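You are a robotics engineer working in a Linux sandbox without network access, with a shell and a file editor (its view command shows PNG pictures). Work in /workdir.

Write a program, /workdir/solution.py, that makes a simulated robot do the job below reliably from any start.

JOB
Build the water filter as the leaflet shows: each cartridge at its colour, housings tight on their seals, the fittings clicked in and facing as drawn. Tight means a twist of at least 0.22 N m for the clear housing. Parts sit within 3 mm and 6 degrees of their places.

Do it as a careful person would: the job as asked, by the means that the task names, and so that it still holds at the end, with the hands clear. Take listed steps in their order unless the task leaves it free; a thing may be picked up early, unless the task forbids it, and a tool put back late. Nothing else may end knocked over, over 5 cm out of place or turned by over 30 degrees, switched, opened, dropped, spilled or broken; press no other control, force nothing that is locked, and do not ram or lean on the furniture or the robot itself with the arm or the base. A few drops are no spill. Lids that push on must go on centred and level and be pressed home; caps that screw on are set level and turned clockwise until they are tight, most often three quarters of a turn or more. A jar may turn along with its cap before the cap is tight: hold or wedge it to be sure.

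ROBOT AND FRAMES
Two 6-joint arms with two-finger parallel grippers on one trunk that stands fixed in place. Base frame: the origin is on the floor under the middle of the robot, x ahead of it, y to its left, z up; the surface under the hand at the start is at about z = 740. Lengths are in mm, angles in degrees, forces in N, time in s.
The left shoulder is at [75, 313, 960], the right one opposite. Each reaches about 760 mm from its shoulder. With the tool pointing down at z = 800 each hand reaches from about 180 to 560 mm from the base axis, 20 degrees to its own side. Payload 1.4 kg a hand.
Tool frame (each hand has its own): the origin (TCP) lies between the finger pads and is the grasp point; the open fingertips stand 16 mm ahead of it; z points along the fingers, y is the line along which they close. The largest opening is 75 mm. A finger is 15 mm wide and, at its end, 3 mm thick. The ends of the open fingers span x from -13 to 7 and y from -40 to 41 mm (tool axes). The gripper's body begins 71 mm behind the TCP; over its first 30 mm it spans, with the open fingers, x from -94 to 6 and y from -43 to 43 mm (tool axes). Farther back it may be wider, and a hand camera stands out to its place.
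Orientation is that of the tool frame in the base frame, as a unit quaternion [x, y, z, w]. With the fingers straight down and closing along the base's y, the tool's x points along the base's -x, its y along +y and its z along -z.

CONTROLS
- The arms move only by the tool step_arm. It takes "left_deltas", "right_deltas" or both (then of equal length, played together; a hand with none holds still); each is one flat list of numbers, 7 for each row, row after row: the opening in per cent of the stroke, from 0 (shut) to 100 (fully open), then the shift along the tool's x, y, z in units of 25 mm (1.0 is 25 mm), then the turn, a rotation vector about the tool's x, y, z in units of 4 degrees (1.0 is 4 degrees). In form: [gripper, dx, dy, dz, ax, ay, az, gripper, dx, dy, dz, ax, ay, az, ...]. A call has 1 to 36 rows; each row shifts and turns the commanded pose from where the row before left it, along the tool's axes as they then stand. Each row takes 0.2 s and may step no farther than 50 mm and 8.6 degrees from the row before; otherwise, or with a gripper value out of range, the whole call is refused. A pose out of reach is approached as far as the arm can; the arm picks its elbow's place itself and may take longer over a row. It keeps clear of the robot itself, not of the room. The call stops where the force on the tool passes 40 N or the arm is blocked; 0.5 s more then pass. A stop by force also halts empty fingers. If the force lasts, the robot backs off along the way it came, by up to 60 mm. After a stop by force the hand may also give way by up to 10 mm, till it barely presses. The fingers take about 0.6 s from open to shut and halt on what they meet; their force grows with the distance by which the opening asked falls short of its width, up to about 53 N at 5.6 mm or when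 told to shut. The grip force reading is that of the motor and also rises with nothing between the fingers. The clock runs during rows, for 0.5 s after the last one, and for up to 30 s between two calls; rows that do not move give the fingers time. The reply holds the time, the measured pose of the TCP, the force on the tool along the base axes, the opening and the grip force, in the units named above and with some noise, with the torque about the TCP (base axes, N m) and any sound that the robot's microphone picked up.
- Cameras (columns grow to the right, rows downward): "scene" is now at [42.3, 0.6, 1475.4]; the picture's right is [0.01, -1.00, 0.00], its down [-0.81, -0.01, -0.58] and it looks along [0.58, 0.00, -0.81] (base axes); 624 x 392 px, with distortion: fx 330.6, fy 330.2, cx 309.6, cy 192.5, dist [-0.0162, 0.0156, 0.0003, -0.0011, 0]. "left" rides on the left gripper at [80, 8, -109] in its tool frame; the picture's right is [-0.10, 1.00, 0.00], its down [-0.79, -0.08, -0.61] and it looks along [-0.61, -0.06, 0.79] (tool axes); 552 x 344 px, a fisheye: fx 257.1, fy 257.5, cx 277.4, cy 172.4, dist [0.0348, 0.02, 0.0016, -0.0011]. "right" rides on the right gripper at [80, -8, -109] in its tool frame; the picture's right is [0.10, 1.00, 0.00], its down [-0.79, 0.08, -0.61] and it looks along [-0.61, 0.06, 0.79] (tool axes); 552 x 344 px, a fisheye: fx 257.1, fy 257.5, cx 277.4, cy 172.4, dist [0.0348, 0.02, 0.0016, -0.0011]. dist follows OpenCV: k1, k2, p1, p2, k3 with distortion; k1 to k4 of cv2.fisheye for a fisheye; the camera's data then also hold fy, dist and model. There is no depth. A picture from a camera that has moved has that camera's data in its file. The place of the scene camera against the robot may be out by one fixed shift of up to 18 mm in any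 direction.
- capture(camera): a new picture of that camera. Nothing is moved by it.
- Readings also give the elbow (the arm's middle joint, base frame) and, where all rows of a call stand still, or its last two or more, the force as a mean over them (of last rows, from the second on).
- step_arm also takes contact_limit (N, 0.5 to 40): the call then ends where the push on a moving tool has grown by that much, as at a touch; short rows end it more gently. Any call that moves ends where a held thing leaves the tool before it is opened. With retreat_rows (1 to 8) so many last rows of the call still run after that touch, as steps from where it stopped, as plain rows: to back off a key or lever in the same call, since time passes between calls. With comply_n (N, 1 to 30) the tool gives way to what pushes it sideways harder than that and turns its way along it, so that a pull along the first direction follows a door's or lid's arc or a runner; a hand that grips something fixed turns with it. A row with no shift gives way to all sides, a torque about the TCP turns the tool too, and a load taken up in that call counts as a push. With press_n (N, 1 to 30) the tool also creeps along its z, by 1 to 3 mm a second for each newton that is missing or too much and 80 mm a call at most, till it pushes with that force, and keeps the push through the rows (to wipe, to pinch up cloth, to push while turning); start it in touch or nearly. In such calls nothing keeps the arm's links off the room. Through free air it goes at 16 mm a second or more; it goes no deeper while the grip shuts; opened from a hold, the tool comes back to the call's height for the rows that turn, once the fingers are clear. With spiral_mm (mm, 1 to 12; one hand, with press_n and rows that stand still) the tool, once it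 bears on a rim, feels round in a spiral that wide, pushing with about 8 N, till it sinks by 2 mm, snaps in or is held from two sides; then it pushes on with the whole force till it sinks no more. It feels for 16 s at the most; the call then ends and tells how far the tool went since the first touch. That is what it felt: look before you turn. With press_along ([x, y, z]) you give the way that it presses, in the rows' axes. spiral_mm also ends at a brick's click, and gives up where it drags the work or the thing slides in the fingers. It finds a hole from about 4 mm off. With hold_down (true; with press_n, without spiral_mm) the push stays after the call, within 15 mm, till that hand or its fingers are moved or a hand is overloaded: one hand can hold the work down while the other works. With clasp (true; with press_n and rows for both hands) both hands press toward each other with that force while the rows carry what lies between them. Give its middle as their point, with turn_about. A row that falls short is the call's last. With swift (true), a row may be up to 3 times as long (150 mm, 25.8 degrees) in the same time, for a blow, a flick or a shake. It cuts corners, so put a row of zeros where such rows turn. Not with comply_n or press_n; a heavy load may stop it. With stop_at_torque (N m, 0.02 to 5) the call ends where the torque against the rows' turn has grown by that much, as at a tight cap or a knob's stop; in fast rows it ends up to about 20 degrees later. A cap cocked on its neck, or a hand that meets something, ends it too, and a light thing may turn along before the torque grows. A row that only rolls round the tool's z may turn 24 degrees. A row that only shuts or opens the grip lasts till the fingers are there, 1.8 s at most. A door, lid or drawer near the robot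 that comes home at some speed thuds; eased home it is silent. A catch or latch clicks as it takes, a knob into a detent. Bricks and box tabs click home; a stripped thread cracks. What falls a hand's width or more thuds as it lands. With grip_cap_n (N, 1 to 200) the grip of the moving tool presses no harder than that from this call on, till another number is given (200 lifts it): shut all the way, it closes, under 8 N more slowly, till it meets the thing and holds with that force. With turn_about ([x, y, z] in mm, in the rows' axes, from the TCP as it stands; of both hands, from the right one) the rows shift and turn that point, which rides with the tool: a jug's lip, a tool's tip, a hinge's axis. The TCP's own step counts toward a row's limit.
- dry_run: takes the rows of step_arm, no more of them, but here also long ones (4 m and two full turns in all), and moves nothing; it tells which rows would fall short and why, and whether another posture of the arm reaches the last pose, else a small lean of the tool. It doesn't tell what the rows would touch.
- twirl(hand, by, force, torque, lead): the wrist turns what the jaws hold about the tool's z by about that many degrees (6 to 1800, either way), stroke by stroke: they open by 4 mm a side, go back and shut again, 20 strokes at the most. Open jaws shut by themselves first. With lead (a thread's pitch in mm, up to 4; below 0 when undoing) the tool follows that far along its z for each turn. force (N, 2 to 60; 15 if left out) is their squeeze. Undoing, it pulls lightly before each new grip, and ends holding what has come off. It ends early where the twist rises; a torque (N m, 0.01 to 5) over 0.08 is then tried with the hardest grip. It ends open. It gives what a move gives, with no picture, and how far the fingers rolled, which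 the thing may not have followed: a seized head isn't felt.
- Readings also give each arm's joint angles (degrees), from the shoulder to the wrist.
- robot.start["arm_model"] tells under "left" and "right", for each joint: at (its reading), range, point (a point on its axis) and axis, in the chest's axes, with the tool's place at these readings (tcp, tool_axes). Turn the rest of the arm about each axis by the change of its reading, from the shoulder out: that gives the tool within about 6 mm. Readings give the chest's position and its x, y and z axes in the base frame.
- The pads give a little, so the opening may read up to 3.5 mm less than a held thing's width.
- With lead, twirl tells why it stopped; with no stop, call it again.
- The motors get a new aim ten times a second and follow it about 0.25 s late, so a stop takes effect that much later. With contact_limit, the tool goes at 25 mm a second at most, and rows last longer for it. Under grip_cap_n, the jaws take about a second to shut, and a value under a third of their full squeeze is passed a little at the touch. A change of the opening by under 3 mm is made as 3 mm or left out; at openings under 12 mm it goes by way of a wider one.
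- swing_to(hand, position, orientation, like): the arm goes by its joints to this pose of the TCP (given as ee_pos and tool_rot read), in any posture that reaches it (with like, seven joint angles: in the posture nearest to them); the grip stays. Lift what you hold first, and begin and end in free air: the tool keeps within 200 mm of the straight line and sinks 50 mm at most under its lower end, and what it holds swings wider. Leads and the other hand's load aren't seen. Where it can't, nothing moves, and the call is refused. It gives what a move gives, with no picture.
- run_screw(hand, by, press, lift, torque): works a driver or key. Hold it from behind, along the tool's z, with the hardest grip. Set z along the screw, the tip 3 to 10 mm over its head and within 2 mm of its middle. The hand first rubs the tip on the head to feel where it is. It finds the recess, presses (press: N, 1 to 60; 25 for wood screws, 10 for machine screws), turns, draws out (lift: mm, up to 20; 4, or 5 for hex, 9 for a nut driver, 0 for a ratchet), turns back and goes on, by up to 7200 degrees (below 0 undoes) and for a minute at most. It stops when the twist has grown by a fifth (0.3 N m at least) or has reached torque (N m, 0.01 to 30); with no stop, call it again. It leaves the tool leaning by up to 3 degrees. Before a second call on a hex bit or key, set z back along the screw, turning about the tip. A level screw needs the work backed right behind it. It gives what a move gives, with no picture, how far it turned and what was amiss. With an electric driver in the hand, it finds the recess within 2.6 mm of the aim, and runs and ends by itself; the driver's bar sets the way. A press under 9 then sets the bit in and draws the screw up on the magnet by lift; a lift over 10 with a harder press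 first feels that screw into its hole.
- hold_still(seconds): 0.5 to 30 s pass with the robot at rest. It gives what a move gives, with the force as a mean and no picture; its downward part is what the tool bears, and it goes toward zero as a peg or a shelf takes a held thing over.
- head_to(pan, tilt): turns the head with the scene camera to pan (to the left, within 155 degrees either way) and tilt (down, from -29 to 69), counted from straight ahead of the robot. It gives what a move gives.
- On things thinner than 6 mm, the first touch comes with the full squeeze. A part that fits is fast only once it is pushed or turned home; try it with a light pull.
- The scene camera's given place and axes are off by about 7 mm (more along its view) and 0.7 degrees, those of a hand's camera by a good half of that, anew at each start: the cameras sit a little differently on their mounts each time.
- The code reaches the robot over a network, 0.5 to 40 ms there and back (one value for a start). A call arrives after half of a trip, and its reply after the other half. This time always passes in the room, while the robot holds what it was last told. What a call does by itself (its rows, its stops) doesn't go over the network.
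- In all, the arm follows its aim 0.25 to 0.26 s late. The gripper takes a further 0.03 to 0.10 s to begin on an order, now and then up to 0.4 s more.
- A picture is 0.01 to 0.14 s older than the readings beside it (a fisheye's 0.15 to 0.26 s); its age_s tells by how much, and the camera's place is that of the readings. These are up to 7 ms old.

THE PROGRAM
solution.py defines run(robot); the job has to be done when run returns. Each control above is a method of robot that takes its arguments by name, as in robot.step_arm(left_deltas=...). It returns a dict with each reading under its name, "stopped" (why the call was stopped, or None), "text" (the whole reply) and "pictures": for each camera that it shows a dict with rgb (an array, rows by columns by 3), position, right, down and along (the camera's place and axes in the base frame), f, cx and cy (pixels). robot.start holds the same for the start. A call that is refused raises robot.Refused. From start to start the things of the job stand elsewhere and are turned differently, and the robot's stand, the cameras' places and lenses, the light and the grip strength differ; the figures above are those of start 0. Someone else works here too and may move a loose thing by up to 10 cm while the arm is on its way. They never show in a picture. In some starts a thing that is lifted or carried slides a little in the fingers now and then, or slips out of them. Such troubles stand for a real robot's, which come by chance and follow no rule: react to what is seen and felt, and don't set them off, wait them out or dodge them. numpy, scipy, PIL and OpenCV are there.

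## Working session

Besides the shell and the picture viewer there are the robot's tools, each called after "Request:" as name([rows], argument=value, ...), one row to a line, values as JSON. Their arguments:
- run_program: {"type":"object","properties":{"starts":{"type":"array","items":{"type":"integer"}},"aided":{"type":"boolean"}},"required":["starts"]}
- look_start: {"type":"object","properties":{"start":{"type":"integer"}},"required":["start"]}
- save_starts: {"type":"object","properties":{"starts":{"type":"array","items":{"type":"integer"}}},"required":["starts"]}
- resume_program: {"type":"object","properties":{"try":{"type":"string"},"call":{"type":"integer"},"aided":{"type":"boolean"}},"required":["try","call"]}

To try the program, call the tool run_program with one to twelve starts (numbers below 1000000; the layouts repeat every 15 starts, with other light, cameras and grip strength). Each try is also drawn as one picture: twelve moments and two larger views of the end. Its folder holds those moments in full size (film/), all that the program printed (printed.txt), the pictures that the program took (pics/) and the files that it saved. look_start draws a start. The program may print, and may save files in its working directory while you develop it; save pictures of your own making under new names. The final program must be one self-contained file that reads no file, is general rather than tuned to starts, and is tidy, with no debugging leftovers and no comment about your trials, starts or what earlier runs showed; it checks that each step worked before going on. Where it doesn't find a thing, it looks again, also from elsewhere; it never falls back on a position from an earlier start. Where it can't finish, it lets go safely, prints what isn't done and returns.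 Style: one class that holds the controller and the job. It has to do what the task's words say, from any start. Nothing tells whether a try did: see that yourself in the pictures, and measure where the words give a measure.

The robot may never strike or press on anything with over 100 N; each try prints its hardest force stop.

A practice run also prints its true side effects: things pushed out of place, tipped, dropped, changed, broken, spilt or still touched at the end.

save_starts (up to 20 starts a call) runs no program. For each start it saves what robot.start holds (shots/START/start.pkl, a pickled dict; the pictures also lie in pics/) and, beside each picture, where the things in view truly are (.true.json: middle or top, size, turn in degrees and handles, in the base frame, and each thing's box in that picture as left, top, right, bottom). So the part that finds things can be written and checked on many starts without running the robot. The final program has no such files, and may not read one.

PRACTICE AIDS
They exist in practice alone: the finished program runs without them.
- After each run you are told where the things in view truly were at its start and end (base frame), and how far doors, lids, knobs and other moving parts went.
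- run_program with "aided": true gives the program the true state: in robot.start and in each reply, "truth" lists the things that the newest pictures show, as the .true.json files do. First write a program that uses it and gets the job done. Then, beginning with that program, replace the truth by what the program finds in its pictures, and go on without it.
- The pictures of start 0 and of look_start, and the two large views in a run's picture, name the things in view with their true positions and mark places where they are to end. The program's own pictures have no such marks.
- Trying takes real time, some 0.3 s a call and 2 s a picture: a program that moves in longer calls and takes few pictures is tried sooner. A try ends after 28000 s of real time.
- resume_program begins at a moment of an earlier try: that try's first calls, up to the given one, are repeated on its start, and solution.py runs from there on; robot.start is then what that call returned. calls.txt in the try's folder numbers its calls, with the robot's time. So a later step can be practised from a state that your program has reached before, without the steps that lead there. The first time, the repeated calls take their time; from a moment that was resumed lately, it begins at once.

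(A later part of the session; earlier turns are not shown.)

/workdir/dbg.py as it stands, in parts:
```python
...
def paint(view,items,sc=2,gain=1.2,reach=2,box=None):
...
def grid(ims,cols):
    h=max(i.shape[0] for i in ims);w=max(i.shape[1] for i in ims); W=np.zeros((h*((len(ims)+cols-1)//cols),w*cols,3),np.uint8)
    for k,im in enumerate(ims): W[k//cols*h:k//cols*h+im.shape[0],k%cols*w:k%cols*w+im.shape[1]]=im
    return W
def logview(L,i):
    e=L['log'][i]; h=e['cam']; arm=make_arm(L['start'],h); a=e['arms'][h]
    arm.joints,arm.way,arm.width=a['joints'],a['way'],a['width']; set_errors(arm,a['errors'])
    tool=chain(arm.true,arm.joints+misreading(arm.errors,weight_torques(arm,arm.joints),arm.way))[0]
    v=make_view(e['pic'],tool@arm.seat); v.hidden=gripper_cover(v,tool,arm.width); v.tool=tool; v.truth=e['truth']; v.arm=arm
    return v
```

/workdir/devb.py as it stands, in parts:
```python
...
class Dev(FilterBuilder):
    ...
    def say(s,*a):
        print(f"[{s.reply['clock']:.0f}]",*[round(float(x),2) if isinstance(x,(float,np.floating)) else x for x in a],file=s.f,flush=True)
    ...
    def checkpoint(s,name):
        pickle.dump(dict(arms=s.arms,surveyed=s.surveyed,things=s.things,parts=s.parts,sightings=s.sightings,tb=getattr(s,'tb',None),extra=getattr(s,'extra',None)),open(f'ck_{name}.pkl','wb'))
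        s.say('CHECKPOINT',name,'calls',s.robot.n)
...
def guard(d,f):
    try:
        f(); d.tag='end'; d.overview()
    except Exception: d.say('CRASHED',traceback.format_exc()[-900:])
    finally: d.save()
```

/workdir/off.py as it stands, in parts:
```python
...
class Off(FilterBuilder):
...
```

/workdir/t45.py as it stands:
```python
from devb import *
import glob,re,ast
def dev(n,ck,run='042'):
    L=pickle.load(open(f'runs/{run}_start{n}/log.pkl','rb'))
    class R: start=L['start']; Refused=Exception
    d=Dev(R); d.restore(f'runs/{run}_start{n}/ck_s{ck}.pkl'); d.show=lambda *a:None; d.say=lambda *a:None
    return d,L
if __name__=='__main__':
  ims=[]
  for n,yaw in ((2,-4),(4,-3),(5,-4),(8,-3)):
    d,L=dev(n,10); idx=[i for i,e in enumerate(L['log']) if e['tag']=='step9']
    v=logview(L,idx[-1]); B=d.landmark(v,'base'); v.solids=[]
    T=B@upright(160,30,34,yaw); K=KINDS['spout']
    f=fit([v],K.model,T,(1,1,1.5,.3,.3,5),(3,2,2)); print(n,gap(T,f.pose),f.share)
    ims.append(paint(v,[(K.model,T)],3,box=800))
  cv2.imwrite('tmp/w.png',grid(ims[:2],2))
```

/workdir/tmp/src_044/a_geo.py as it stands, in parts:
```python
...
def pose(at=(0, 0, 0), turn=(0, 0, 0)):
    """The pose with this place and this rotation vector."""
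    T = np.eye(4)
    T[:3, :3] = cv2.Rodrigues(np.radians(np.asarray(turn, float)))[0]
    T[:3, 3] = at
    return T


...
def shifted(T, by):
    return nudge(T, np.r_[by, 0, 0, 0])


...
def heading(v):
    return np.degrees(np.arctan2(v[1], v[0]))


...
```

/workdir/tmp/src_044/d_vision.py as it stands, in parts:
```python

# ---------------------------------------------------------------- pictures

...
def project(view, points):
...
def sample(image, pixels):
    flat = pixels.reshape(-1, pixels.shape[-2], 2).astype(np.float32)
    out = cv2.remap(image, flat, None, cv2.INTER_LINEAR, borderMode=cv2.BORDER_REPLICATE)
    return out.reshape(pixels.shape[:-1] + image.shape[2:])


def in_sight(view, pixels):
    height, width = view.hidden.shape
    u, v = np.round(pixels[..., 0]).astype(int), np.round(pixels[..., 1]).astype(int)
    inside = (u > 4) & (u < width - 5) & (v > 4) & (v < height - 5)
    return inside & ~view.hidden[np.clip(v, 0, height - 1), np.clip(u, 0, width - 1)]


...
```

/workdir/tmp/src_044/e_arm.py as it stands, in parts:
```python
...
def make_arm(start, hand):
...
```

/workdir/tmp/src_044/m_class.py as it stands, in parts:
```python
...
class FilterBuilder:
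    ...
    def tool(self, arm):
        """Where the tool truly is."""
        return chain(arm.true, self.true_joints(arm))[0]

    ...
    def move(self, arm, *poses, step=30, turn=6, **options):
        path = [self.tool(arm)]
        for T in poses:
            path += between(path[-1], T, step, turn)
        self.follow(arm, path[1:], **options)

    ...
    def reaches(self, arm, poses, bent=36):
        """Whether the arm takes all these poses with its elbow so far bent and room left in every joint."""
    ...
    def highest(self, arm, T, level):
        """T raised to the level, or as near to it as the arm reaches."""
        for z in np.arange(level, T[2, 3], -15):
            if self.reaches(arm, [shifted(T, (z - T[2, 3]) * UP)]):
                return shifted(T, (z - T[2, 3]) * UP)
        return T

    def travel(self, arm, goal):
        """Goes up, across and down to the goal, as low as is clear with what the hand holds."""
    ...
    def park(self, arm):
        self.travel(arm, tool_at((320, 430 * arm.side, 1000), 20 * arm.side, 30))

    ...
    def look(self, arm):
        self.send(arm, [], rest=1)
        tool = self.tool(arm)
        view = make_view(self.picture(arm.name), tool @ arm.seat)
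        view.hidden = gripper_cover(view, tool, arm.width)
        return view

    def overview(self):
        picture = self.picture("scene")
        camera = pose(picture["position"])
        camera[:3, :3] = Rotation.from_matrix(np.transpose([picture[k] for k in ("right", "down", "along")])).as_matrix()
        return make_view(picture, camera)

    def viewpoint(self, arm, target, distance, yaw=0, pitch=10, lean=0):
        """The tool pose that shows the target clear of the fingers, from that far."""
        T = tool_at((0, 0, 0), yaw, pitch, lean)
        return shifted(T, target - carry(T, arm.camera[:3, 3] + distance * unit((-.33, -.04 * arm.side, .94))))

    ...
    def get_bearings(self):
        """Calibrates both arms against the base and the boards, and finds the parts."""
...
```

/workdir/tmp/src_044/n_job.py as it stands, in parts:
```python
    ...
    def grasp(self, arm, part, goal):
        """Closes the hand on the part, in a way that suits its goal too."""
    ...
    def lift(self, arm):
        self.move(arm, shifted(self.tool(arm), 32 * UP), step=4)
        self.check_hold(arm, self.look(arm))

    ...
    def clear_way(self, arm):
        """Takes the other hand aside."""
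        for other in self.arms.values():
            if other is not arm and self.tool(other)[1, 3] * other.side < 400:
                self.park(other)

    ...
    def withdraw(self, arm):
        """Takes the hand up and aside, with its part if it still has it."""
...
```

View /workdir/runs/044_start13/film.png

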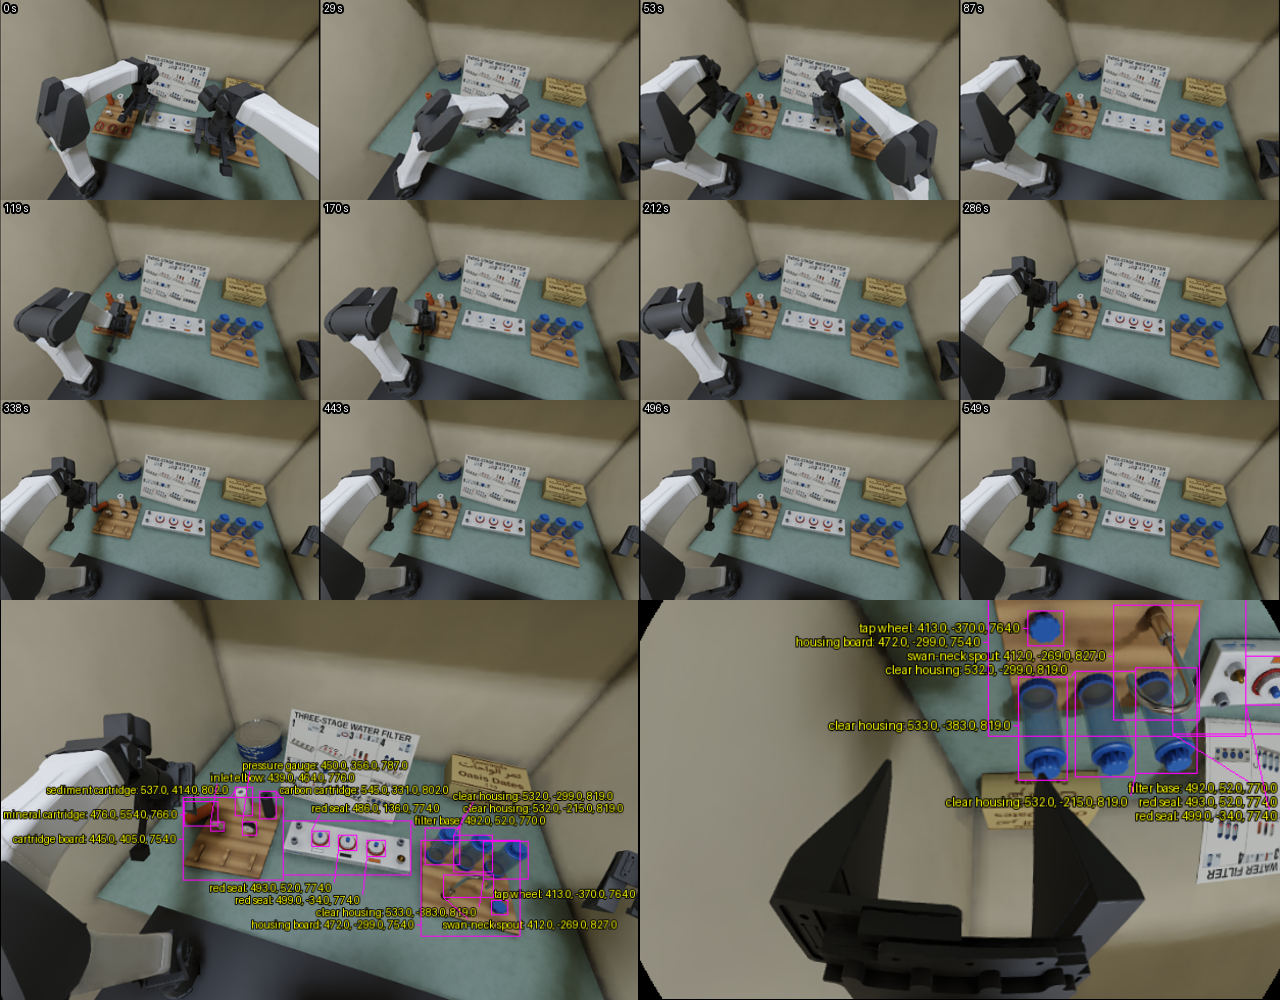

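```bash
cd /workdir && cat > t53.py <<'E'
from t45 import *
L=pickle.load(open('runs/044_start13/log.pkl','rb'))
idx=[i for i,e in enumerate(L['log']) if e['tag']=='step3']; print(idx)
print([t for t in L['log'][idx[4]]['truth'] if 'mineral' in t['name']])
ims=[paint(logview(L,i),[],2) for i in (idx[4],idx[5])]
cv2.imwrite('tmp/w.png',grid(ims,1))
a=make_arm(L['start'],'left'); print(a.limits,a.points,a.axes,a.zero)
E
python t53.py
```

```text
[42, 43, 44, 45, 46, 47, 48, 49, 50, 51, 52, 53, 54, 55, 56, 57, 58, 59, 60, 61, 62, 63, 64, 65, 66, 67, 68, 69, 70, 71, 72, 73, 74, 75, 76, 77, 78, 79, 80, 81, 82, 83, 84, 85, 86, 87, 88, 89]
[{'name': 'mineral cartridge', 'centre': [476.0, 554.0, 766.0], 'size': [38.0, 36.0, 100.0], 'yaw': -172.0, 'tilt': 98, 'foot_top_z': [736.0, 795.0]}]
[[-148.  173.]
 [ -88.  118.]
 [   2.  175.]
 [ -88.   88.]
 [   2.  178.]
 [-118.  118.]] [[  60.   299.9  919. ]
 [  79.1  293.9  959.9]
 [ 144.5  273.3 1214.8]
 [ 385.2  197.7 1212. ]
 [ 423.8  185.6 1138.5]
 [ 386.7  197.6 1102.7]] [[ 0.    0.   -1.  ]
 [ 0.3   0.95  0.  ]
 [ 0.3   0.95  0.  ]
 [ 0.3   0.95  0.  ]
 [ 0.95 -0.3   0.01]
 [-0.02 -0.01  1.  ]] [17.45 15.07 89.33 74.84 90.6  17.39]
```

View /workdir/tmp/w.png

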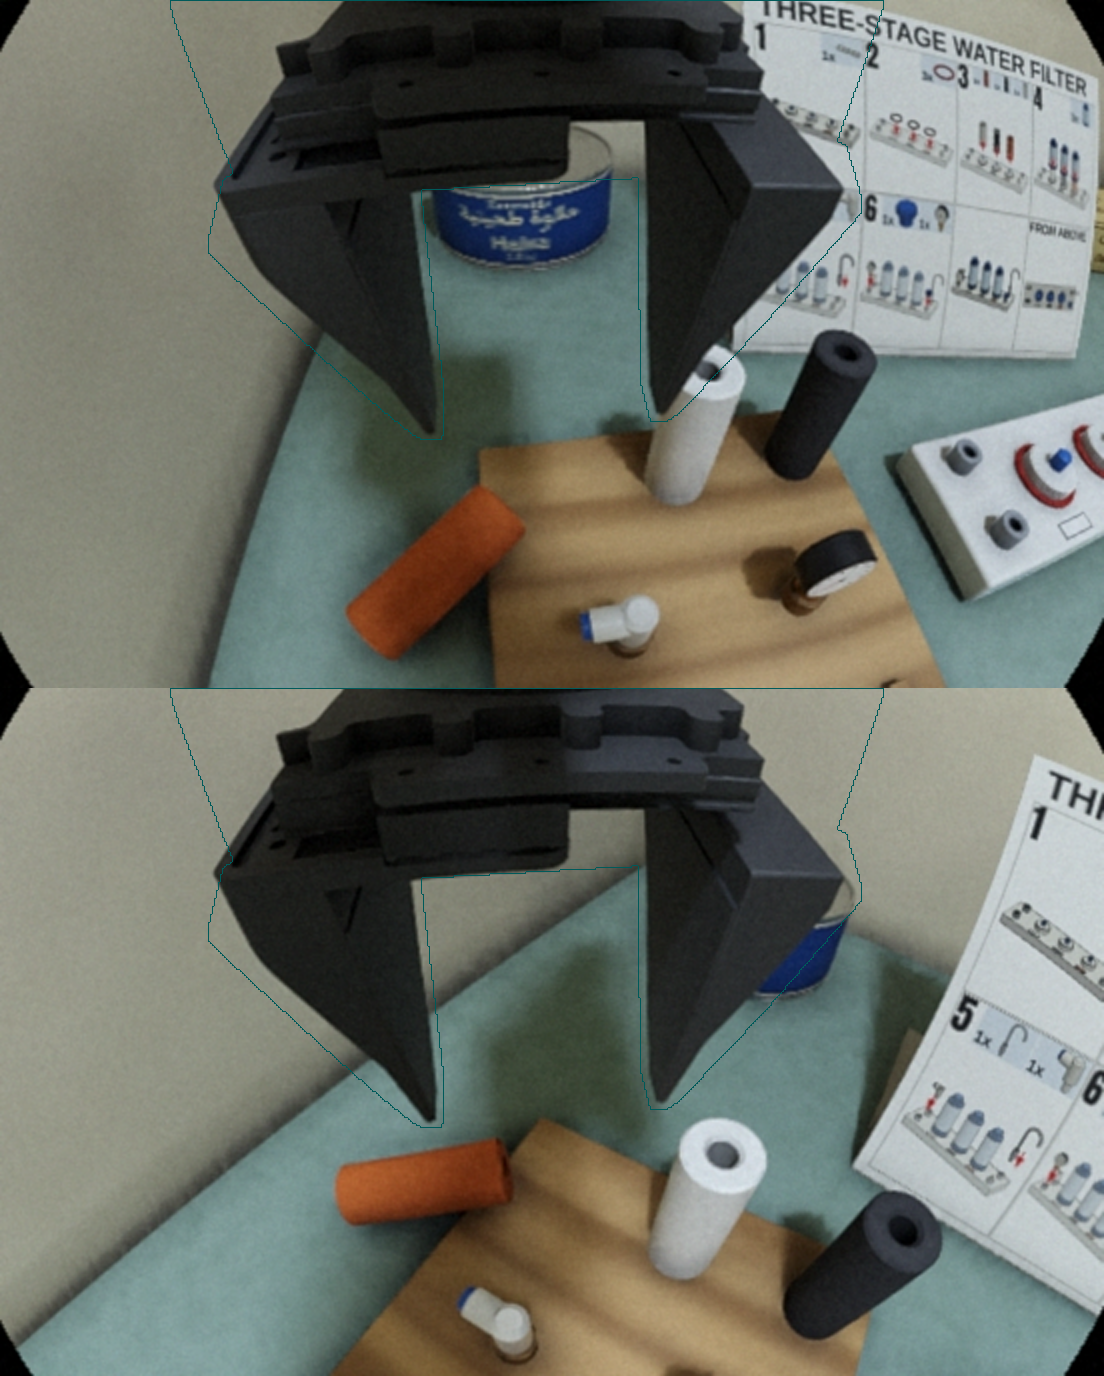

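```bash
cd /workdir && cat > t54.py <<'E'
from off import *
ims=[]
for n in range(15):
    d=Off(n); p=d.robot.start['pictures']['scene']; d.picture=lambda c:p; v=d.overview()
    xs=np.arange(1000,100,-4.); ys=np.arange(800,-800,-4.)
    P=np.stack([*np.meshgrid(xs,ys,indexing='ij'),np.full((len(xs),len(ys)),740.)],-1)
    px=project(v,P); im=sample(v.rgb,px); im[~in_sight(v,px)]=0
    im=np.clip(im[...,::-1]*1.3,0,255).astype(np.uint8).copy()
    for y in (-700,-600,600,700): im[:,int((800-y)/4)][::4]=(0,0,255)
    for x in (200,300,700,800,900): im[int((1000-x)/4)][::4]=(0,0,255)
    cv2.putText(im,str(n),(5,15),0,.5,(255,255,255)); ims.append(im)
cv2.imwrite('tmp/w.png',grid(ims,3))
E
python t54.py
```

```text
(no output)
```

View /workdir/tmp/w.png

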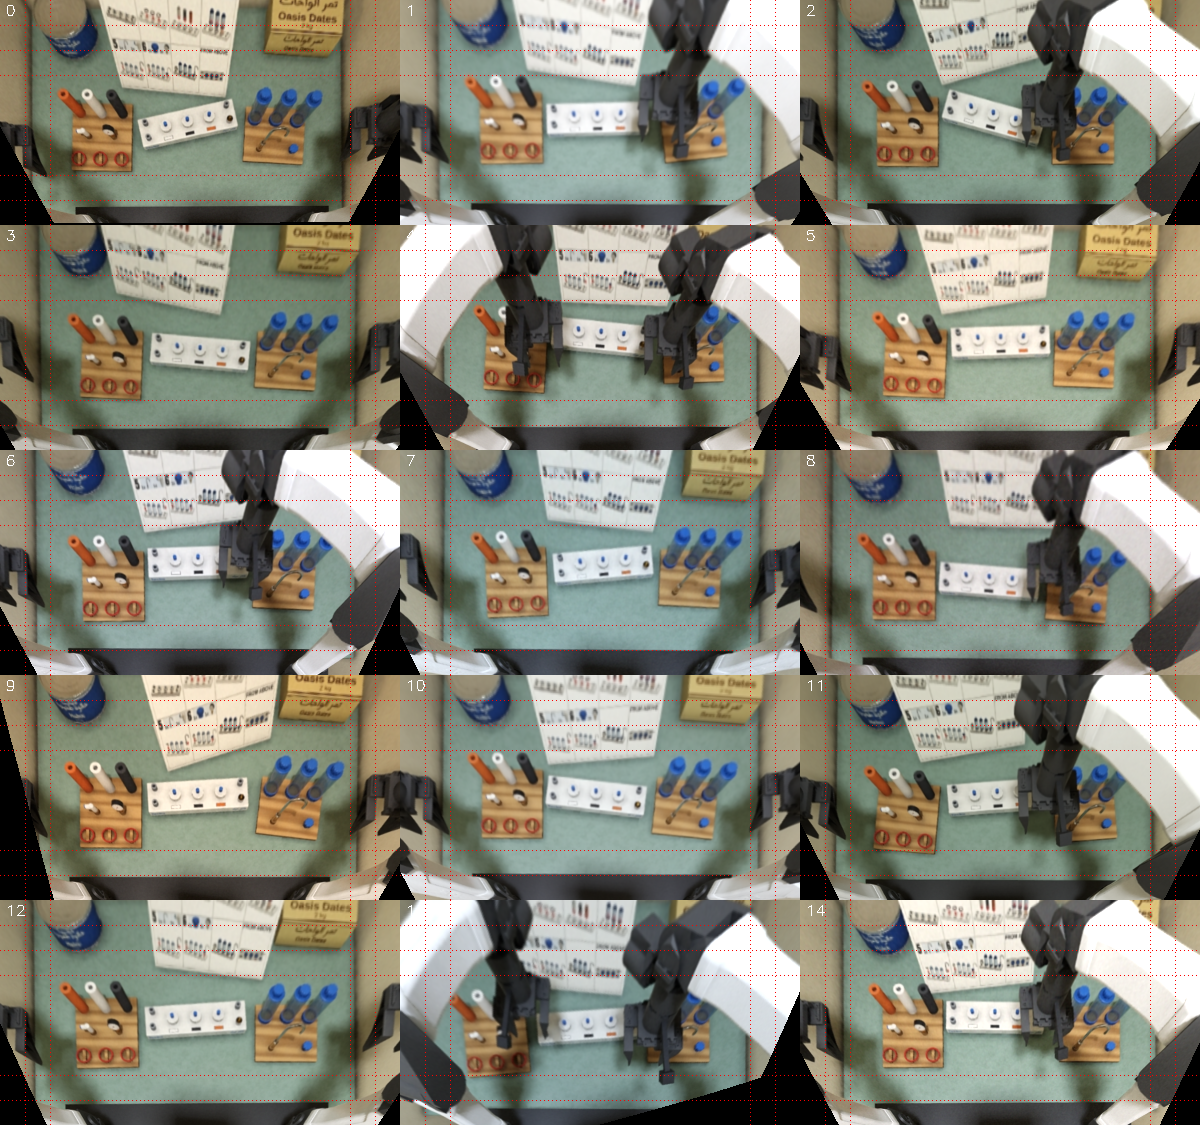

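```bash
cd /workdir && cat >> devb.py <<'E'
def _drop(s,part,h,across=0):
    arm=s.arms[part.kind.hand]; goal=s.things['base']@pose([p for n,p in STEPS if n==part.kind.name][0])
    s.clear_way(arm); s.grasp(arm,part,goal); s.lift(arm)
    if h>0: s.move(arm,s.highest(arm,s.tool(arm),s.tool(arm)[2,3]+h))
    part.pose=s.tool(arm)@part.in_hand; arm.opening=min(75,arm.width+8 if part.kind.name!='seal' else 62); arm.held=None; part.state='lost'
    T=s.highest(arm,s.tool(arm),s.tool(arm)[2,3]+60)
    s.move(arm,shifted(T,(-.3*across,-arm.side*across,0)),step=20,rest=6)
    s.say('DROPPED',part.kind.name,h,across,part.pose[:3,3].round())
Dev.drop=_drop
E
cat > solution.py <<'E'
import sys; sys.path.insert(0,'/workdir')
from devb import *
import random
def job(d):
    rnd=random.Random(int(d.robot.start['left_ee_pos'][0]*100))
    d.get_bearings(); d.checkpoint('s0')
    cs=['orange cartridge','black cartridge','white cartridge']; rnd.shuffle(cs)
    for k,names in enumerate((['seal',cs[0],'housing','wheel'],['gauge','elbow',cs[1],'spout','housing'])):
        d.tag=f'drop{k}'
        for name in names:
            part=rnd.choice([p for p in d.parts if p.kind.name==name and p.state=='loose'])
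            try: d.drop(part,rnd.uniform(0,70),rnd.choice((0,0,25)))
            except Trouble as why: d.say('TROUBLE',why); d.withdraw(d.arms[part.kind.hand])
        for arm in d.arms.values(): d.park(arm)
        d.overview(); d.say('TRUTH',[(t['name'],np.round(t['centre']).astype(int).tolist(),t['tilt'],t['yaw']) for t in d.truth])
        for arm in d.arms.values():
            d.tag=f'seek{k}'; B=d.things[arm.name][:3,3]
            for dx,dy,turn in ((100,0,0),(100,90,0),(0,110,-20),(-90,60,0),(0,0,20),(-90,-90,0),(20,-140,0),(100,-90,-20)):
                target=B+(dx,dy*arm.side,15); yaw=heading(target-arm.points[0])+turn*arm.side
                for pitch in (0,10,20,30,40):
                    T=d.viewpoint(arm,target,330,yaw,pitch)
                    if d.reaches(arm,[T],40):
                        try: d.travel(arm,T); d.look(arm)
                        except Trouble as why: d.say('TROUBLE',why)
                        break
            d.park(arm)
        d.checkpoint(f'd{k}')
def run(robot):
    d=Dev(robot); guard(d,lambda:job(d))
E
cp solution.py tmp/drop1.py; python -c "import solution"
```

```text
(no output)
```

Request:
run_program(starts=[30,31,32,33,34,35,36,37], aided=true)

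```text
start 30: the program ran to its end; ended at 459 s after 440 calls; force stops 0; side effects: none; picture: runs/045_start30/film.png
truly, at the start (base frame, mm): filter base middle [506.0, 53.0, 770.0], turned -78.0 degrees; red seal middle [373.0, 484.0, 762.0], turned -91.0 degrees; sediment cartridge middle [555.0, 396.0, 802.0], turned -91.0 degrees; red seal middle [371.0, 400.0, 762.0], turned -91.0 degrees; carbon cartridge middle [553.0, 312.0, 802.0], turned -91.0 degrees; red seal middle [369.0, 316.0, 762.0], turned -91.0 degrees; mineral cartridge middle [557.0, 480.0, 802.0], turned -91.0 degrees; clear housing middle [531.0, -213.0, 819.0], turned -94.0 degrees; clear housing middle [526.0, -296.0, 819.0], turned -94.0 degrees; clear housing middle [521.0, -380.0, 819.0], turned -94.0 degrees; inlet elbow middle [464.0, 457.0, 776.0], turned -91.0 degrees; pressure gauge middle [462.0, 348.0, 787.0], turned -91.0 degrees; swan-neck spout middle [408.0, -258.0, 827.0], turned -94.0 degrees; tap wheel middle [402.0, -359.0, 764.0], turned -94.0 degrees; cartridge board middle [463.0, 398.0, 754.0], turned -91.0 degrees; housing board middle [466.0, -293.0, 754.0], turned -94.0 degrees
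truly, at the end (base frame, mm): filter base middle [506.0, 53.0, 770.0], turned -78.0 degrees; red seal middle [371.0, 483.0, 762.0], turned -92.0 degrees; sediment cartridge middle [555.0, 396.0, 802.0], turned -91.0 degrees; red seal middle [371.0, 400.0, 762.0], turned -91.0 degrees; carbon cartridge middle [541.0, 312.0, 802.0], turned -91.0 degrees; red seal middle [369.0, 316.0, 762.0], turned -91.0 degrees; mineral cartridge middle [488.0, 430.0, 770.0], turned -48.0 degrees; clear housing middle [523.0, -212.0, 819.0], turned -93.0 degrees; clear housing middle [522.0, -296.0, 819.0], turned -87.0 degrees; clear housing middle [521.0, -380.0, 819.0], turned -94.0 degrees; inlet elbow middle [466.0, 456.0, 776.0], turned -102.0 degrees; pressure gauge middle [455.0, 347.0, 801.0], turned -91.0 degrees; swan-neck spout middle [355.0, -304.0, 756.0], turned -18.0 degrees; tap wheel middle [400.0, -358.0, 764.0], turned -94.0 degrees; cartridge board middle [463.0, 398.0, 754.0], turned -91.0 degrees; housing board middle [466.0, -293.0, 754.0], turned -94.0 degrees

start 31: the program ran to its end; ended at 463 s after 446 calls; force stops 0; side effects: none; picture: runs/045_start31/film.png
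truly, at the start (base frame, mm): filter base middle [501.0, 21.0, 770.0], turned -88.0 degrees; red seal middle [378.0, 435.0, 762.0], turned -89.0 degrees; sediment cartridge middle [564.0, 355.0, 802.0], turned -89.0 degrees; red seal middle [380.0, 351.0, 762.0], turned -89.0 degrees; carbon cartridge middle [566.0, 271.0, 802.0], turned -89.0 degrees; red seal middle [382.0, 267.0, 762.0], turned -89.0 degrees; mineral cartridge middle [562.0, 439.0, 802.0], turned -89.0 degrees; clear housing middle [516.0, -258.0, 819.0], turned -83.0 degrees; clear housing middle [526.0, -341.0, 819.0], turned -83.0 degrees; clear housing middle [536.0, -425.0, 819.0], turned -83.0 degrees; inlet elbow middle [471.0, 411.0, 776.0], turned -89.0 degrees; pressure gauge middle [473.0, 303.0, 787.0], turned -89.0 degrees; swan-neck spout middle [403.0, -325.0, 827.0], turned -83.0 degrees; tap wheel middle [416.0, -426.0, 764.0], turned -83.0 degrees; cartridge board middle [472.0, 353.0, 754.0], turned -89.0 degrees; housing board middle [466.0, -349.0, 754.0], turned -83.0 degrees
truly, at the end (base frame, mm): filter base middle [501.0, 21.0, 770.0], turned -88.0 degrees; red seal middle [378.0, 434.0, 762.0], turned -89.0 degrees; sediment cartridge middle [559.0, 354.0, 802.0], turned -89.0 degrees; red seal middle [376.0, 351.0, 762.0], turned -89.0 degrees; carbon cartridge middle [566.0, 270.0, 802.0], turned -89.0 degrees; red seal middle [382.0, 266.0, 762.0], turned -89.0 degrees; mineral cartridge middle [546.0, 433.0, 802.0], turned -91.0 degrees; clear housing middle [506.0, -258.0, 819.0], turned -75.0 degrees; clear housing middle [526.0, -341.0, 819.0], turned -83.0 degrees; clear housing middle [531.0, -425.0, 819.0], turned -92.0 degrees; inlet elbow middle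 [498.0, 423.0, 761.0], turned -48.0 degrees; pressure gauge middle [510.0, 306.0, 767.0], turned -84.0 degrees; swan-neck spout middle [438.0, -357.0, 760.0], turned -140.0 degrees; tap wheel middle [414.0, -425.0, 764.0], turned -83.0 degrees; cartridge board middle [472.0, 352.0, 754.0], turned -89.0 degrees; housing board middle [466.0, -349.0, 754.0], turned -83.0 degrees

start 32: the program ran to its end; ended at 453 s after 438 calls; force stops 0; side effects: none; picture: runs/045_start32/film.png
truly, at the start (base frame, mm): filter base middle [511.0, 18.0, 770.0], turned -106.0 degrees; red seal middle [373.0, 439.0, 762.0], turned -90.0 degrees; sediment cartridge middle [557.0, 355.0, 802.0], turned -90.0 degrees; red seal middle [373.0, 355.0, 762.0], turned -90.0 degrees; carbon cartridge middle [557.0, 271.0, 802.0], turned -90.0 degrees; red seal middle [373.0, 271.0, 762.0], turned -90.0 degrees; mineral cartridge middle [557.0, 439.0, 802.0], turned -90.0 degrees; clear housing middle [510.0, -244.0, 819.0], turned -90.0 degrees; clear housing middle [510.0, -328.0, 819.0], turned -90.0 degrees; clear housing middle [511.0, -412.0, 819.0], turned -90.0 degrees; inlet elbow middle [465.0, 413.0, 776.0], turned -90.0 degrees; pressure gauge middle [465.0, 305.0, 787.0], turned -90.0 degrees; swan-neck spout middle [390.0, -298.0, 827.0], turned -90.0 degrees; tap wheel middle [391.0, -399.0, 764.0], turned -90.0 degrees; housing board middle [450.0, -329.0, 754.0], turned -90.0 degrees; cartridge board middle [465.0, 355.0, 754.0], turned -90.0 degrees
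truly, at the end (base frame, mm): filter base middle [511.0, 18.0, 770.0], turned -106.0 degrees; red seal middle [371.0, 439.0, 762.0], turned -90.0 degrees; sediment cartridge middle [557.0, 355.0, 802.0], turned -90.0 degrees; red seal middle [373.0, 355.0, 762.0], turned -90.0 degrees; carbon cartridge middle [544.0, 273.0, 802.0], turned -89.0 degrees; red seal middle [373.0, 271.0, 762.0], turned -90.0 degrees; mineral cartridge middle [539.0, 435.0, 802.0], turned -91.0 degrees; clear housing middle [503.0, -247.0, 819.0], turned -88.0 degrees; clear housing middle [515.0, -330.0, 819.0], turned -89.0 degrees; clear housing middle [511.0, -412.0, 819.0], turned -90.0 degrees; inlet elbow middle [488.0, 426.0, 761.0], turned -33.0 degrees; pressure gauge middle [456.0, 305.0, 801.0], turned -90.0 degrees; swan-neck spout middle [411.0, -362.0, 760.0], turned -151.0 degrees; tap wheel middle [379.0, -399.0, 764.0], turned -101.0 degrees; cartridge board middle [465.0, 355.0, 754.0], turned -90.0 degrees; housing board middle [450.0, -329.0, 754.0], turned -90.0 degrees

start 33: the program ran to its end; ended at 453 s after 429 calls; force stops 0; side effects: none; picture: runs/045_start33/film.png
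truly, at the start (base frame, mm): filter base middle [476.0, 0.0, 770.0], turned -95.0 degrees; red seal middle [352.0, 439.0, 762.0], turned -93.0 degrees; sediment cartridge middle [532.0, 346.0, 802.0], turned -93.0 degrees; red seal middle [348.0, 355.0, 762.0], turned -93.0 degrees; carbon cartridge middle [528.0, 262.0, 802.0], turned -93.0 degrees; red seal middle [344.0, 271.0, 762.0], turned -93.0 degrees; mineral cartridge middle [536.0, 430.0, 802.0], turned -93.0 degrees; clear housing middle [514.0, -261.0, 819.0], turned -94.0 degrees; clear housing middle [509.0, -344.0, 819.0], turned -94.0 degrees; clear housing middle [504.0, -428.0, 819.0], turned -94.0 degrees; inlet elbow middle [443.0, 409.0, 776.0], turned -93.0 degrees; pressure gauge middle [438.0, 300.0, 787.0], turned -93.0 degrees; swan-neck spout middle [391.0, -306.0, 827.0], turned -94.0 degrees; tap wheel middle [385.0, -407.0, 764.0], turned -94.0 degrees; cartridge board middle [440.0, 350.0, 754.0], turned -93.0 degrees; housing board middle [449.0, -341.0, 754.0], turned -94.0 degrees
truly, at the end (base frame, mm): filter base middle [476.0, 0.0, 770.0], turned -95.0 degrees; red seal middle [352.0, 439.0, 762.0], turned -93.0 degrees; sediment cartridge middle [458.0, 349.0, 770.0], turned -93.0 degrees; red seal middle [345.0, 355.0, 762.0], turned -93.0 degrees; carbon cartridge middle [528.0, 262.0, 802.0], turned -93.0 degrees; red seal middle [344.0, 271.0, 762.0], turned -93.0 degrees; mineral cartridge middle [518.0, 423.0, 802.0], turned -94.0 degrees; clear housing middle [510.0, -261.0, 819.0], turned -93.0 degrees; clear housing middle [503.0, -344.0, 819.0], turned -93.0 degrees; clear housing middle [504.0, -428.0, 819.0], turned -94.0 degrees; inlet elbow middle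 [443.0, 409.0, 776.0], turned -93.0 degrees; pressure gauge middle [429.0, 301.0, 801.0], turned -93.0 degrees; swan-neck spout middle [427.0, -351.0, 765.0], turned -136.0 degrees; tap wheel middle [382.0, -405.0, 764.0], turned -94.0 degrees; cartridge board middle [440.0, 350.0, 754.0], turned -93.0 degrees; housing board middle [449.0, -341.0, 754.0], turned -94.0 degrees

start 34: the program ran to its end; ended at 483 s after 454 calls; force stops 0; side effects: none; picture: runs/045_start34/film.png
truly, at the start (base frame, mm): filter base middle [534.0, 9.0, 770.0], turned -96.0 degrees; red seal middle [377.0, 437.0, 762.0], turned -94.0 degrees; sediment cartridge middle [555.0, 342.0, 802.0], turned -94.0 degrees; red seal middle [371.0, 354.0, 762.0], turned -94.0 degrees; carbon cartridge middle [549.0, 258.0, 802.0], turned -94.0 degrees; red seal middle [366.0, 270.0, 762.0], turned -94.0 degrees; mineral cartridge middle [560.0, 425.0, 802.0], turned -94.0 degrees; clear housing middle [529.0, -271.0, 819.0], turned -88.0 degrees; clear housing middle [532.0, -355.0, 819.0], turned -88.0 degrees; clear housing middle [535.0, -439.0, 819.0], turned -88.0 degrees; inlet elbow middle [467.0, 406.0, 776.0], turned -94.0 degrees; pressure gauge middle [460.0, 298.0, 787.0], turned -94.0 degrees; swan-neck spout middle [411.0, -328.0, 827.0], turned -88.0 degrees; tap wheel middle [415.0, -429.0, 764.0], turned -88.0 degrees; cartridge board middle [463.0, 348.0, 754.0], turned -94.0 degrees; housing board middle [472.0, -357.0, 754.0], turned -88.0 degrees
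truly, at the end (base frame, mm): filter base middle [534.0, 9.0, 770.0], turned -96.0 degrees; red seal middle [377.0, 437.0, 762.0], turned -94.0 degrees; sediment cartridge middle [549.0, 343.0, 802.0], turned -104.0 degrees; red seal middle [370.0, 351.0, 762.0], turned -93.0 degrees; carbon cartridge middle [539.0, 259.0, 802.0], turned -94.0 degrees; red seal middle [366.0, 270.0, 762.0], turned -94.0 degrees; mineral cartridge middle [560.0, 425.0, 802.0], turned -94.0 degrees; clear housing middle [526.0, -272.0, 819.0], turned -88.0 degrees; clear housing middle [532.0, -355.0, 819.0], turned -88.0 degrees; clear housing middle [529.0, -435.0, 819.0], turned -91.0 degrees; inlet elbow middle [493.0, 411.0, 761.0], turned -53.0 degrees; pressure gauge middle [497.0, 296.0, 767.0], turned -92.0 degrees; swan-neck spout middle [431.0, -391.0, 771.0], turned -150.0 degrees; tap wheel middle [411.0, -433.0, 765.0], turned -88.0 degrees; cartridge board middle [463.0, 348.0, 754.0], turned -94.0 degrees; housing board middle [472.0, -357.0, 754.0], turned -88.0 degrees

start 35: the program ran to its end; ended at 457 s after 438 calls; force stops 0; side effects: none; picture: runs/045_start35/film.png
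truly, at the start (base frame, mm): filter base middle [526.0, 1.0, 770.0], turned -88.0 degrees; red seal middle [365.0, 425.0, 762.0], turned -93.0 degrees; sediment cartridge middle [544.0, 332.0, 802.0], turned -93.0 degrees; red seal middle [361.0, 341.0, 762.0], turned -93.0 degrees; carbon cartridge middle [541.0, 248.0, 802.0], turned -93.0 degrees; red seal middle [357.0, 257.0, 762.0], turned -93.0 degrees; mineral cartridge middle [548.0, 416.0, 802.0], turned -93.0 degrees; clear housing middle [530.0, -250.0, 819.0], turned -92.0 degrees; clear housing middle [527.0, -334.0, 819.0], turned -92.0 degrees; clear housing middle [524.0, -418.0, 819.0], turned -92.0 degrees; inlet elbow middle [455.0, 395.0, 776.0], turned -93.0 degrees; pressure gauge middle [450.0, 287.0, 787.0], turned -93.0 degrees; swan-neck spout middle [408.0, -298.0, 827.0], turned -92.0 degrees; tap wheel middle [405.0, -399.0, 764.0], turned -92.0 degrees; cartridge board middle [453.0, 337.0, 754.0], turned -93.0 degrees; housing board middle [467.0, -332.0, 754.0], turned -92.0 degrees
truly, at the end (base frame, mm): filter base middle [526.0, 1.0, 770.0], turned -88.0 degrees; red seal middle [365.0, 425.0, 762.0], turned -93.0 degrees; sediment cartridge middle [537.0, 333.0, 802.0], turned -93.0 degrees; red seal middle [361.0, 341.0, 762.0], turned -93.0 degrees; carbon cartridge middle [541.0, 248.0, 802.0], turned -93.0 degrees; red seal middle [357.0, 257.0, 762.0], turned -93.0 degrees; mineral cartridge middle [531.0, 412.0, 802.0], turned -95.0 degrees; clear housing middle [527.0, -249.0, 819.0], turned -92.0 degrees; clear housing middle [521.0, -333.0, 819.0], turned -92.0 degrees; clear housing middle [524.0, -418.0, 819.0], turned -92.0 degrees; inlet elbow middle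 [481.0, 404.0, 761.0], turned -46.0 degrees; pressure gauge middle [398.0, 296.0, 761.0], turned -103.0 degrees; swan-neck spout middle [365.0, -360.0, 765.0], turned -27.0 degrees; tap wheel middle [528.0, -485.0, 754.0], turned -141.0 degrees; cartridge board middle [453.0, 337.0, 754.0], turned -93.0 degrees; housing board middle [467.0, -332.0, 754.0], turned -92.0 degrees

start 36: the program ran to its end; ended at 487 s after 453 calls; force stops 0; side effects: none; picture: runs/045_start36/film.png
truly, at the start (base frame, mm): filter base middle [513.0, 3.0, 770.0], turned -88.0 degrees; red seal middle [336.0, 416.0, 762.0], turned -89.0 degrees; sediment cartridge middle [521.0, 334.0, 802.0], turned -89.0 degrees; red seal middle [337.0, 332.0, 762.0], turned -89.0 degrees; carbon cartridge middle [521.0, 250.0, 802.0], turned -89.0 degrees; red seal middle [337.0, 248.0, 762.0], turned -89.0 degrees; mineral cartridge middle [520.0, 418.0, 802.0], turned -89.0 degrees; clear housing middle [518.0, -253.0, 819.0], turned -92.0 degrees; clear housing middle [515.0, -337.0, 819.0], turned -92.0 degrees; clear housing middle [512.0, -421.0, 819.0], turned -92.0 degrees; inlet elbow middle [428.0, 391.0, 776.0], turned -89.0 degrees; pressure gauge middle [429.0, 283.0, 787.0], turned -89.0 degrees; swan-neck spout middle [396.0, -301.0, 827.0], turned -92.0 degrees; tap wheel middle [393.0, -402.0, 764.0], turned -92.0 degrees; cartridge board middle [429.0, 333.0, 754.0], turned -89.0 degrees; housing board middle [455.0, -335.0, 754.0], turned -92.0 degrees
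truly, at the end (base frame, mm): filter base middle [513.0, 3.0, 770.0], turned -88.0 degrees; red seal middle [336.0, 415.0, 762.0], turned -89.0 degrees; sediment cartridge middle [513.0, 332.0, 802.0], turned -89.0 degrees; red seal middle [334.0, 319.0, 761.0], turned -88.0 degrees; carbon cartridge middle [512.0, 253.0, 802.0], turned -88.0 degrees; red seal middle [338.0, 247.0, 762.0], turned -89.0 degrees; mineral cartridge middle [520.0, 418.0, 802.0], turned -89.0 degrees; clear housing middle [518.0, -253.0, 819.0], turned -92.0 degrees; clear housing middle [511.0, -336.0, 819.0], turned -95.0 degrees; clear housing middle [507.0, -421.0, 819.0], turned -98.0 degrees; inlet elbow middle [428.0, 390.0, 776.0], turned -90.0 degrees; pressure gauge middle [465.0, 279.0, 768.0], turned -96.0 degrees; swan-neck spout middle [411.0, -349.0, 765.0], turned -153.0 degrees; tap wheel middle [380.0, -419.0, 764.0], turned -98.0 degrees; cartridge board middle [429.0, 332.0, 754.0], turned -89.0 degrees; housing board middle [455.0, -335.0, 754.0], turned -92.0 degrees

start 37: the program ran to its end; ended at 471 s after 436 calls; force stops 0; side effects: none; picture: runs/045_start37/film.png
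truly, at the start (base frame, mm): filter base middle [513.0, 5.0, 770.0], turned -84.0 degrees; red seal middle [355.0, 423.0, 762.0], turned -87.0 degrees; sediment cartridge middle [543.0, 349.0, 802.0], turned -87.0 degrees; red seal middle [360.0, 339.0, 762.0], turned -87.0 degrees; carbon cartridge middle [548.0, 265.0, 802.0], turned -87.0 degrees; red seal middle [364.0, 256.0, 762.0], turned -87.0 degrees; mineral cartridge middle [539.0, 433.0, 802.0], turned -87.0 degrees; clear housing middle [535.0, -257.0, 819.0], turned -92.0 degrees; clear housing middle [532.0, -341.0, 819.0], turned -92.0 degrees; clear housing middle [529.0, -425.0, 819.0], turned -92.0 degrees; inlet elbow middle [448.0, 403.0, 776.0], turned -87.0 degrees; pressure gauge middle [454.0, 294.0, 787.0], turned -87.0 degrees; swan-neck spout middle [413.0, -306.0, 827.0], turned -92.0 degrees; tap wheel middle [409.0, -407.0, 764.0], turned -92.0 degrees; housing board middle [472.0, -339.0, 754.0], turned -92.0 degrees; cartridge board middle [451.0, 344.0, 754.0], turned -87.0 degrees
truly, at the end (base frame, mm): filter base middle [513.0, 5.0, 770.0], turned -84.0 degrees; red seal middle [356.0, 423.0, 762.0], turned -87.0 degrees; sediment cartridge middle [544.0, 349.0, 802.0], turned -87.0 degrees; red seal middle [360.0, 339.0, 762.0], turned -87.0 degrees; carbon cartridge middle [537.0, 266.0, 802.0], turned -87.0 degrees; red seal middle [365.0, 254.0, 762.0], turned -87.0 degrees; mineral cartridge middle [523.0, 428.0, 802.0], turned -89.0 degrees; clear housing middle [528.0, -257.0, 819.0], turned -88.0 degrees; clear housing middle [526.0, -341.0, 819.0], turned -88.0 degrees; clear housing middle [529.0, -425.0, 819.0], turned -92.0 degrees; inlet elbow middle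 [475.0, 414.0, 761.0], turned -51.0 degrees; pressure gauge middle [446.0, 295.0, 801.0], turned -87.0 degrees; swan-neck spout middle [365.0, -366.0, 756.0], turned -8.0 degrees; tap wheel middle [416.0, -413.0, 764.0], turned -85.0 degrees; cartridge board middle [452.0, 344.0, 754.0], turned -87.0 degrees; housing board middle [472.0, -339.0, 754.0], turned -92.0 degrees
```

```bash
cd /workdir && grep -h -E "TROUBLE|CRASH" runs/045_start*/out.txt | cut -c1-150; cat > t55.py <<'E'
from t45 import *
ims=[]
for n in range(30,38):
    L=pickle.load(open(f'runs/045_start{n}/log.pkl','rb'))
    T=[e for e in L['log'] if e['cam']=='scene'][-1]['truth']
    print(n,[(t['name'][-6:],t['tilt'],t['yaw'],t['centre'][2]) for t in T if t['tilt']>1])
    for hand in ('left','right'):
        idx=[i for i,e in enumerate(L['log']) if e['tag']=='seek1' and e['cam']==hand]
        v=logview(L,idx[4]); ims.append(paint(v,[],1)[90:,60:480])
cv2.imwrite('tmp/w.png',grid(ims,4))
E
python t55.py
```

```text
30 [('tridge', 90, -48.0, 770.0), (' spout', 94, -18.0, 756.0)]
31 [(' elbow', 90, -48.0, 761.0), (' gauge', 102, -84.0, 767.0), (' spout', 93, -140.0, 760.0)]
32 [(' elbow', 90, -33.0, 761.0), (' spout', 93, -151.0, 760.0)]
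33 [('tridge', 90, -93.0, 770.0), (' spout', 97, -136.0, 765.0)]
34 [(' elbow', 90, -53.0, 761.0), (' gauge', 102, -92.0, 767.0), (' spout', 94, -150.0, 771.0)]
35 [(' elbow', 90, -46.0, 761.0), (' gauge', 90, -103.0, 761.0), (' spout', 102, -27.0, 765.0), (' wheel', 67, -141.0, 754.0)]
36 [('d seal', 14, -88.0, 761.0), (' gauge', 103, -96.0, 768.0), (' spout', 98, -153.0, 765.0)]
37 [(' elbow', 90, -51.0, 761.0), (' spout', 90, -8.0, 756.0)]
```

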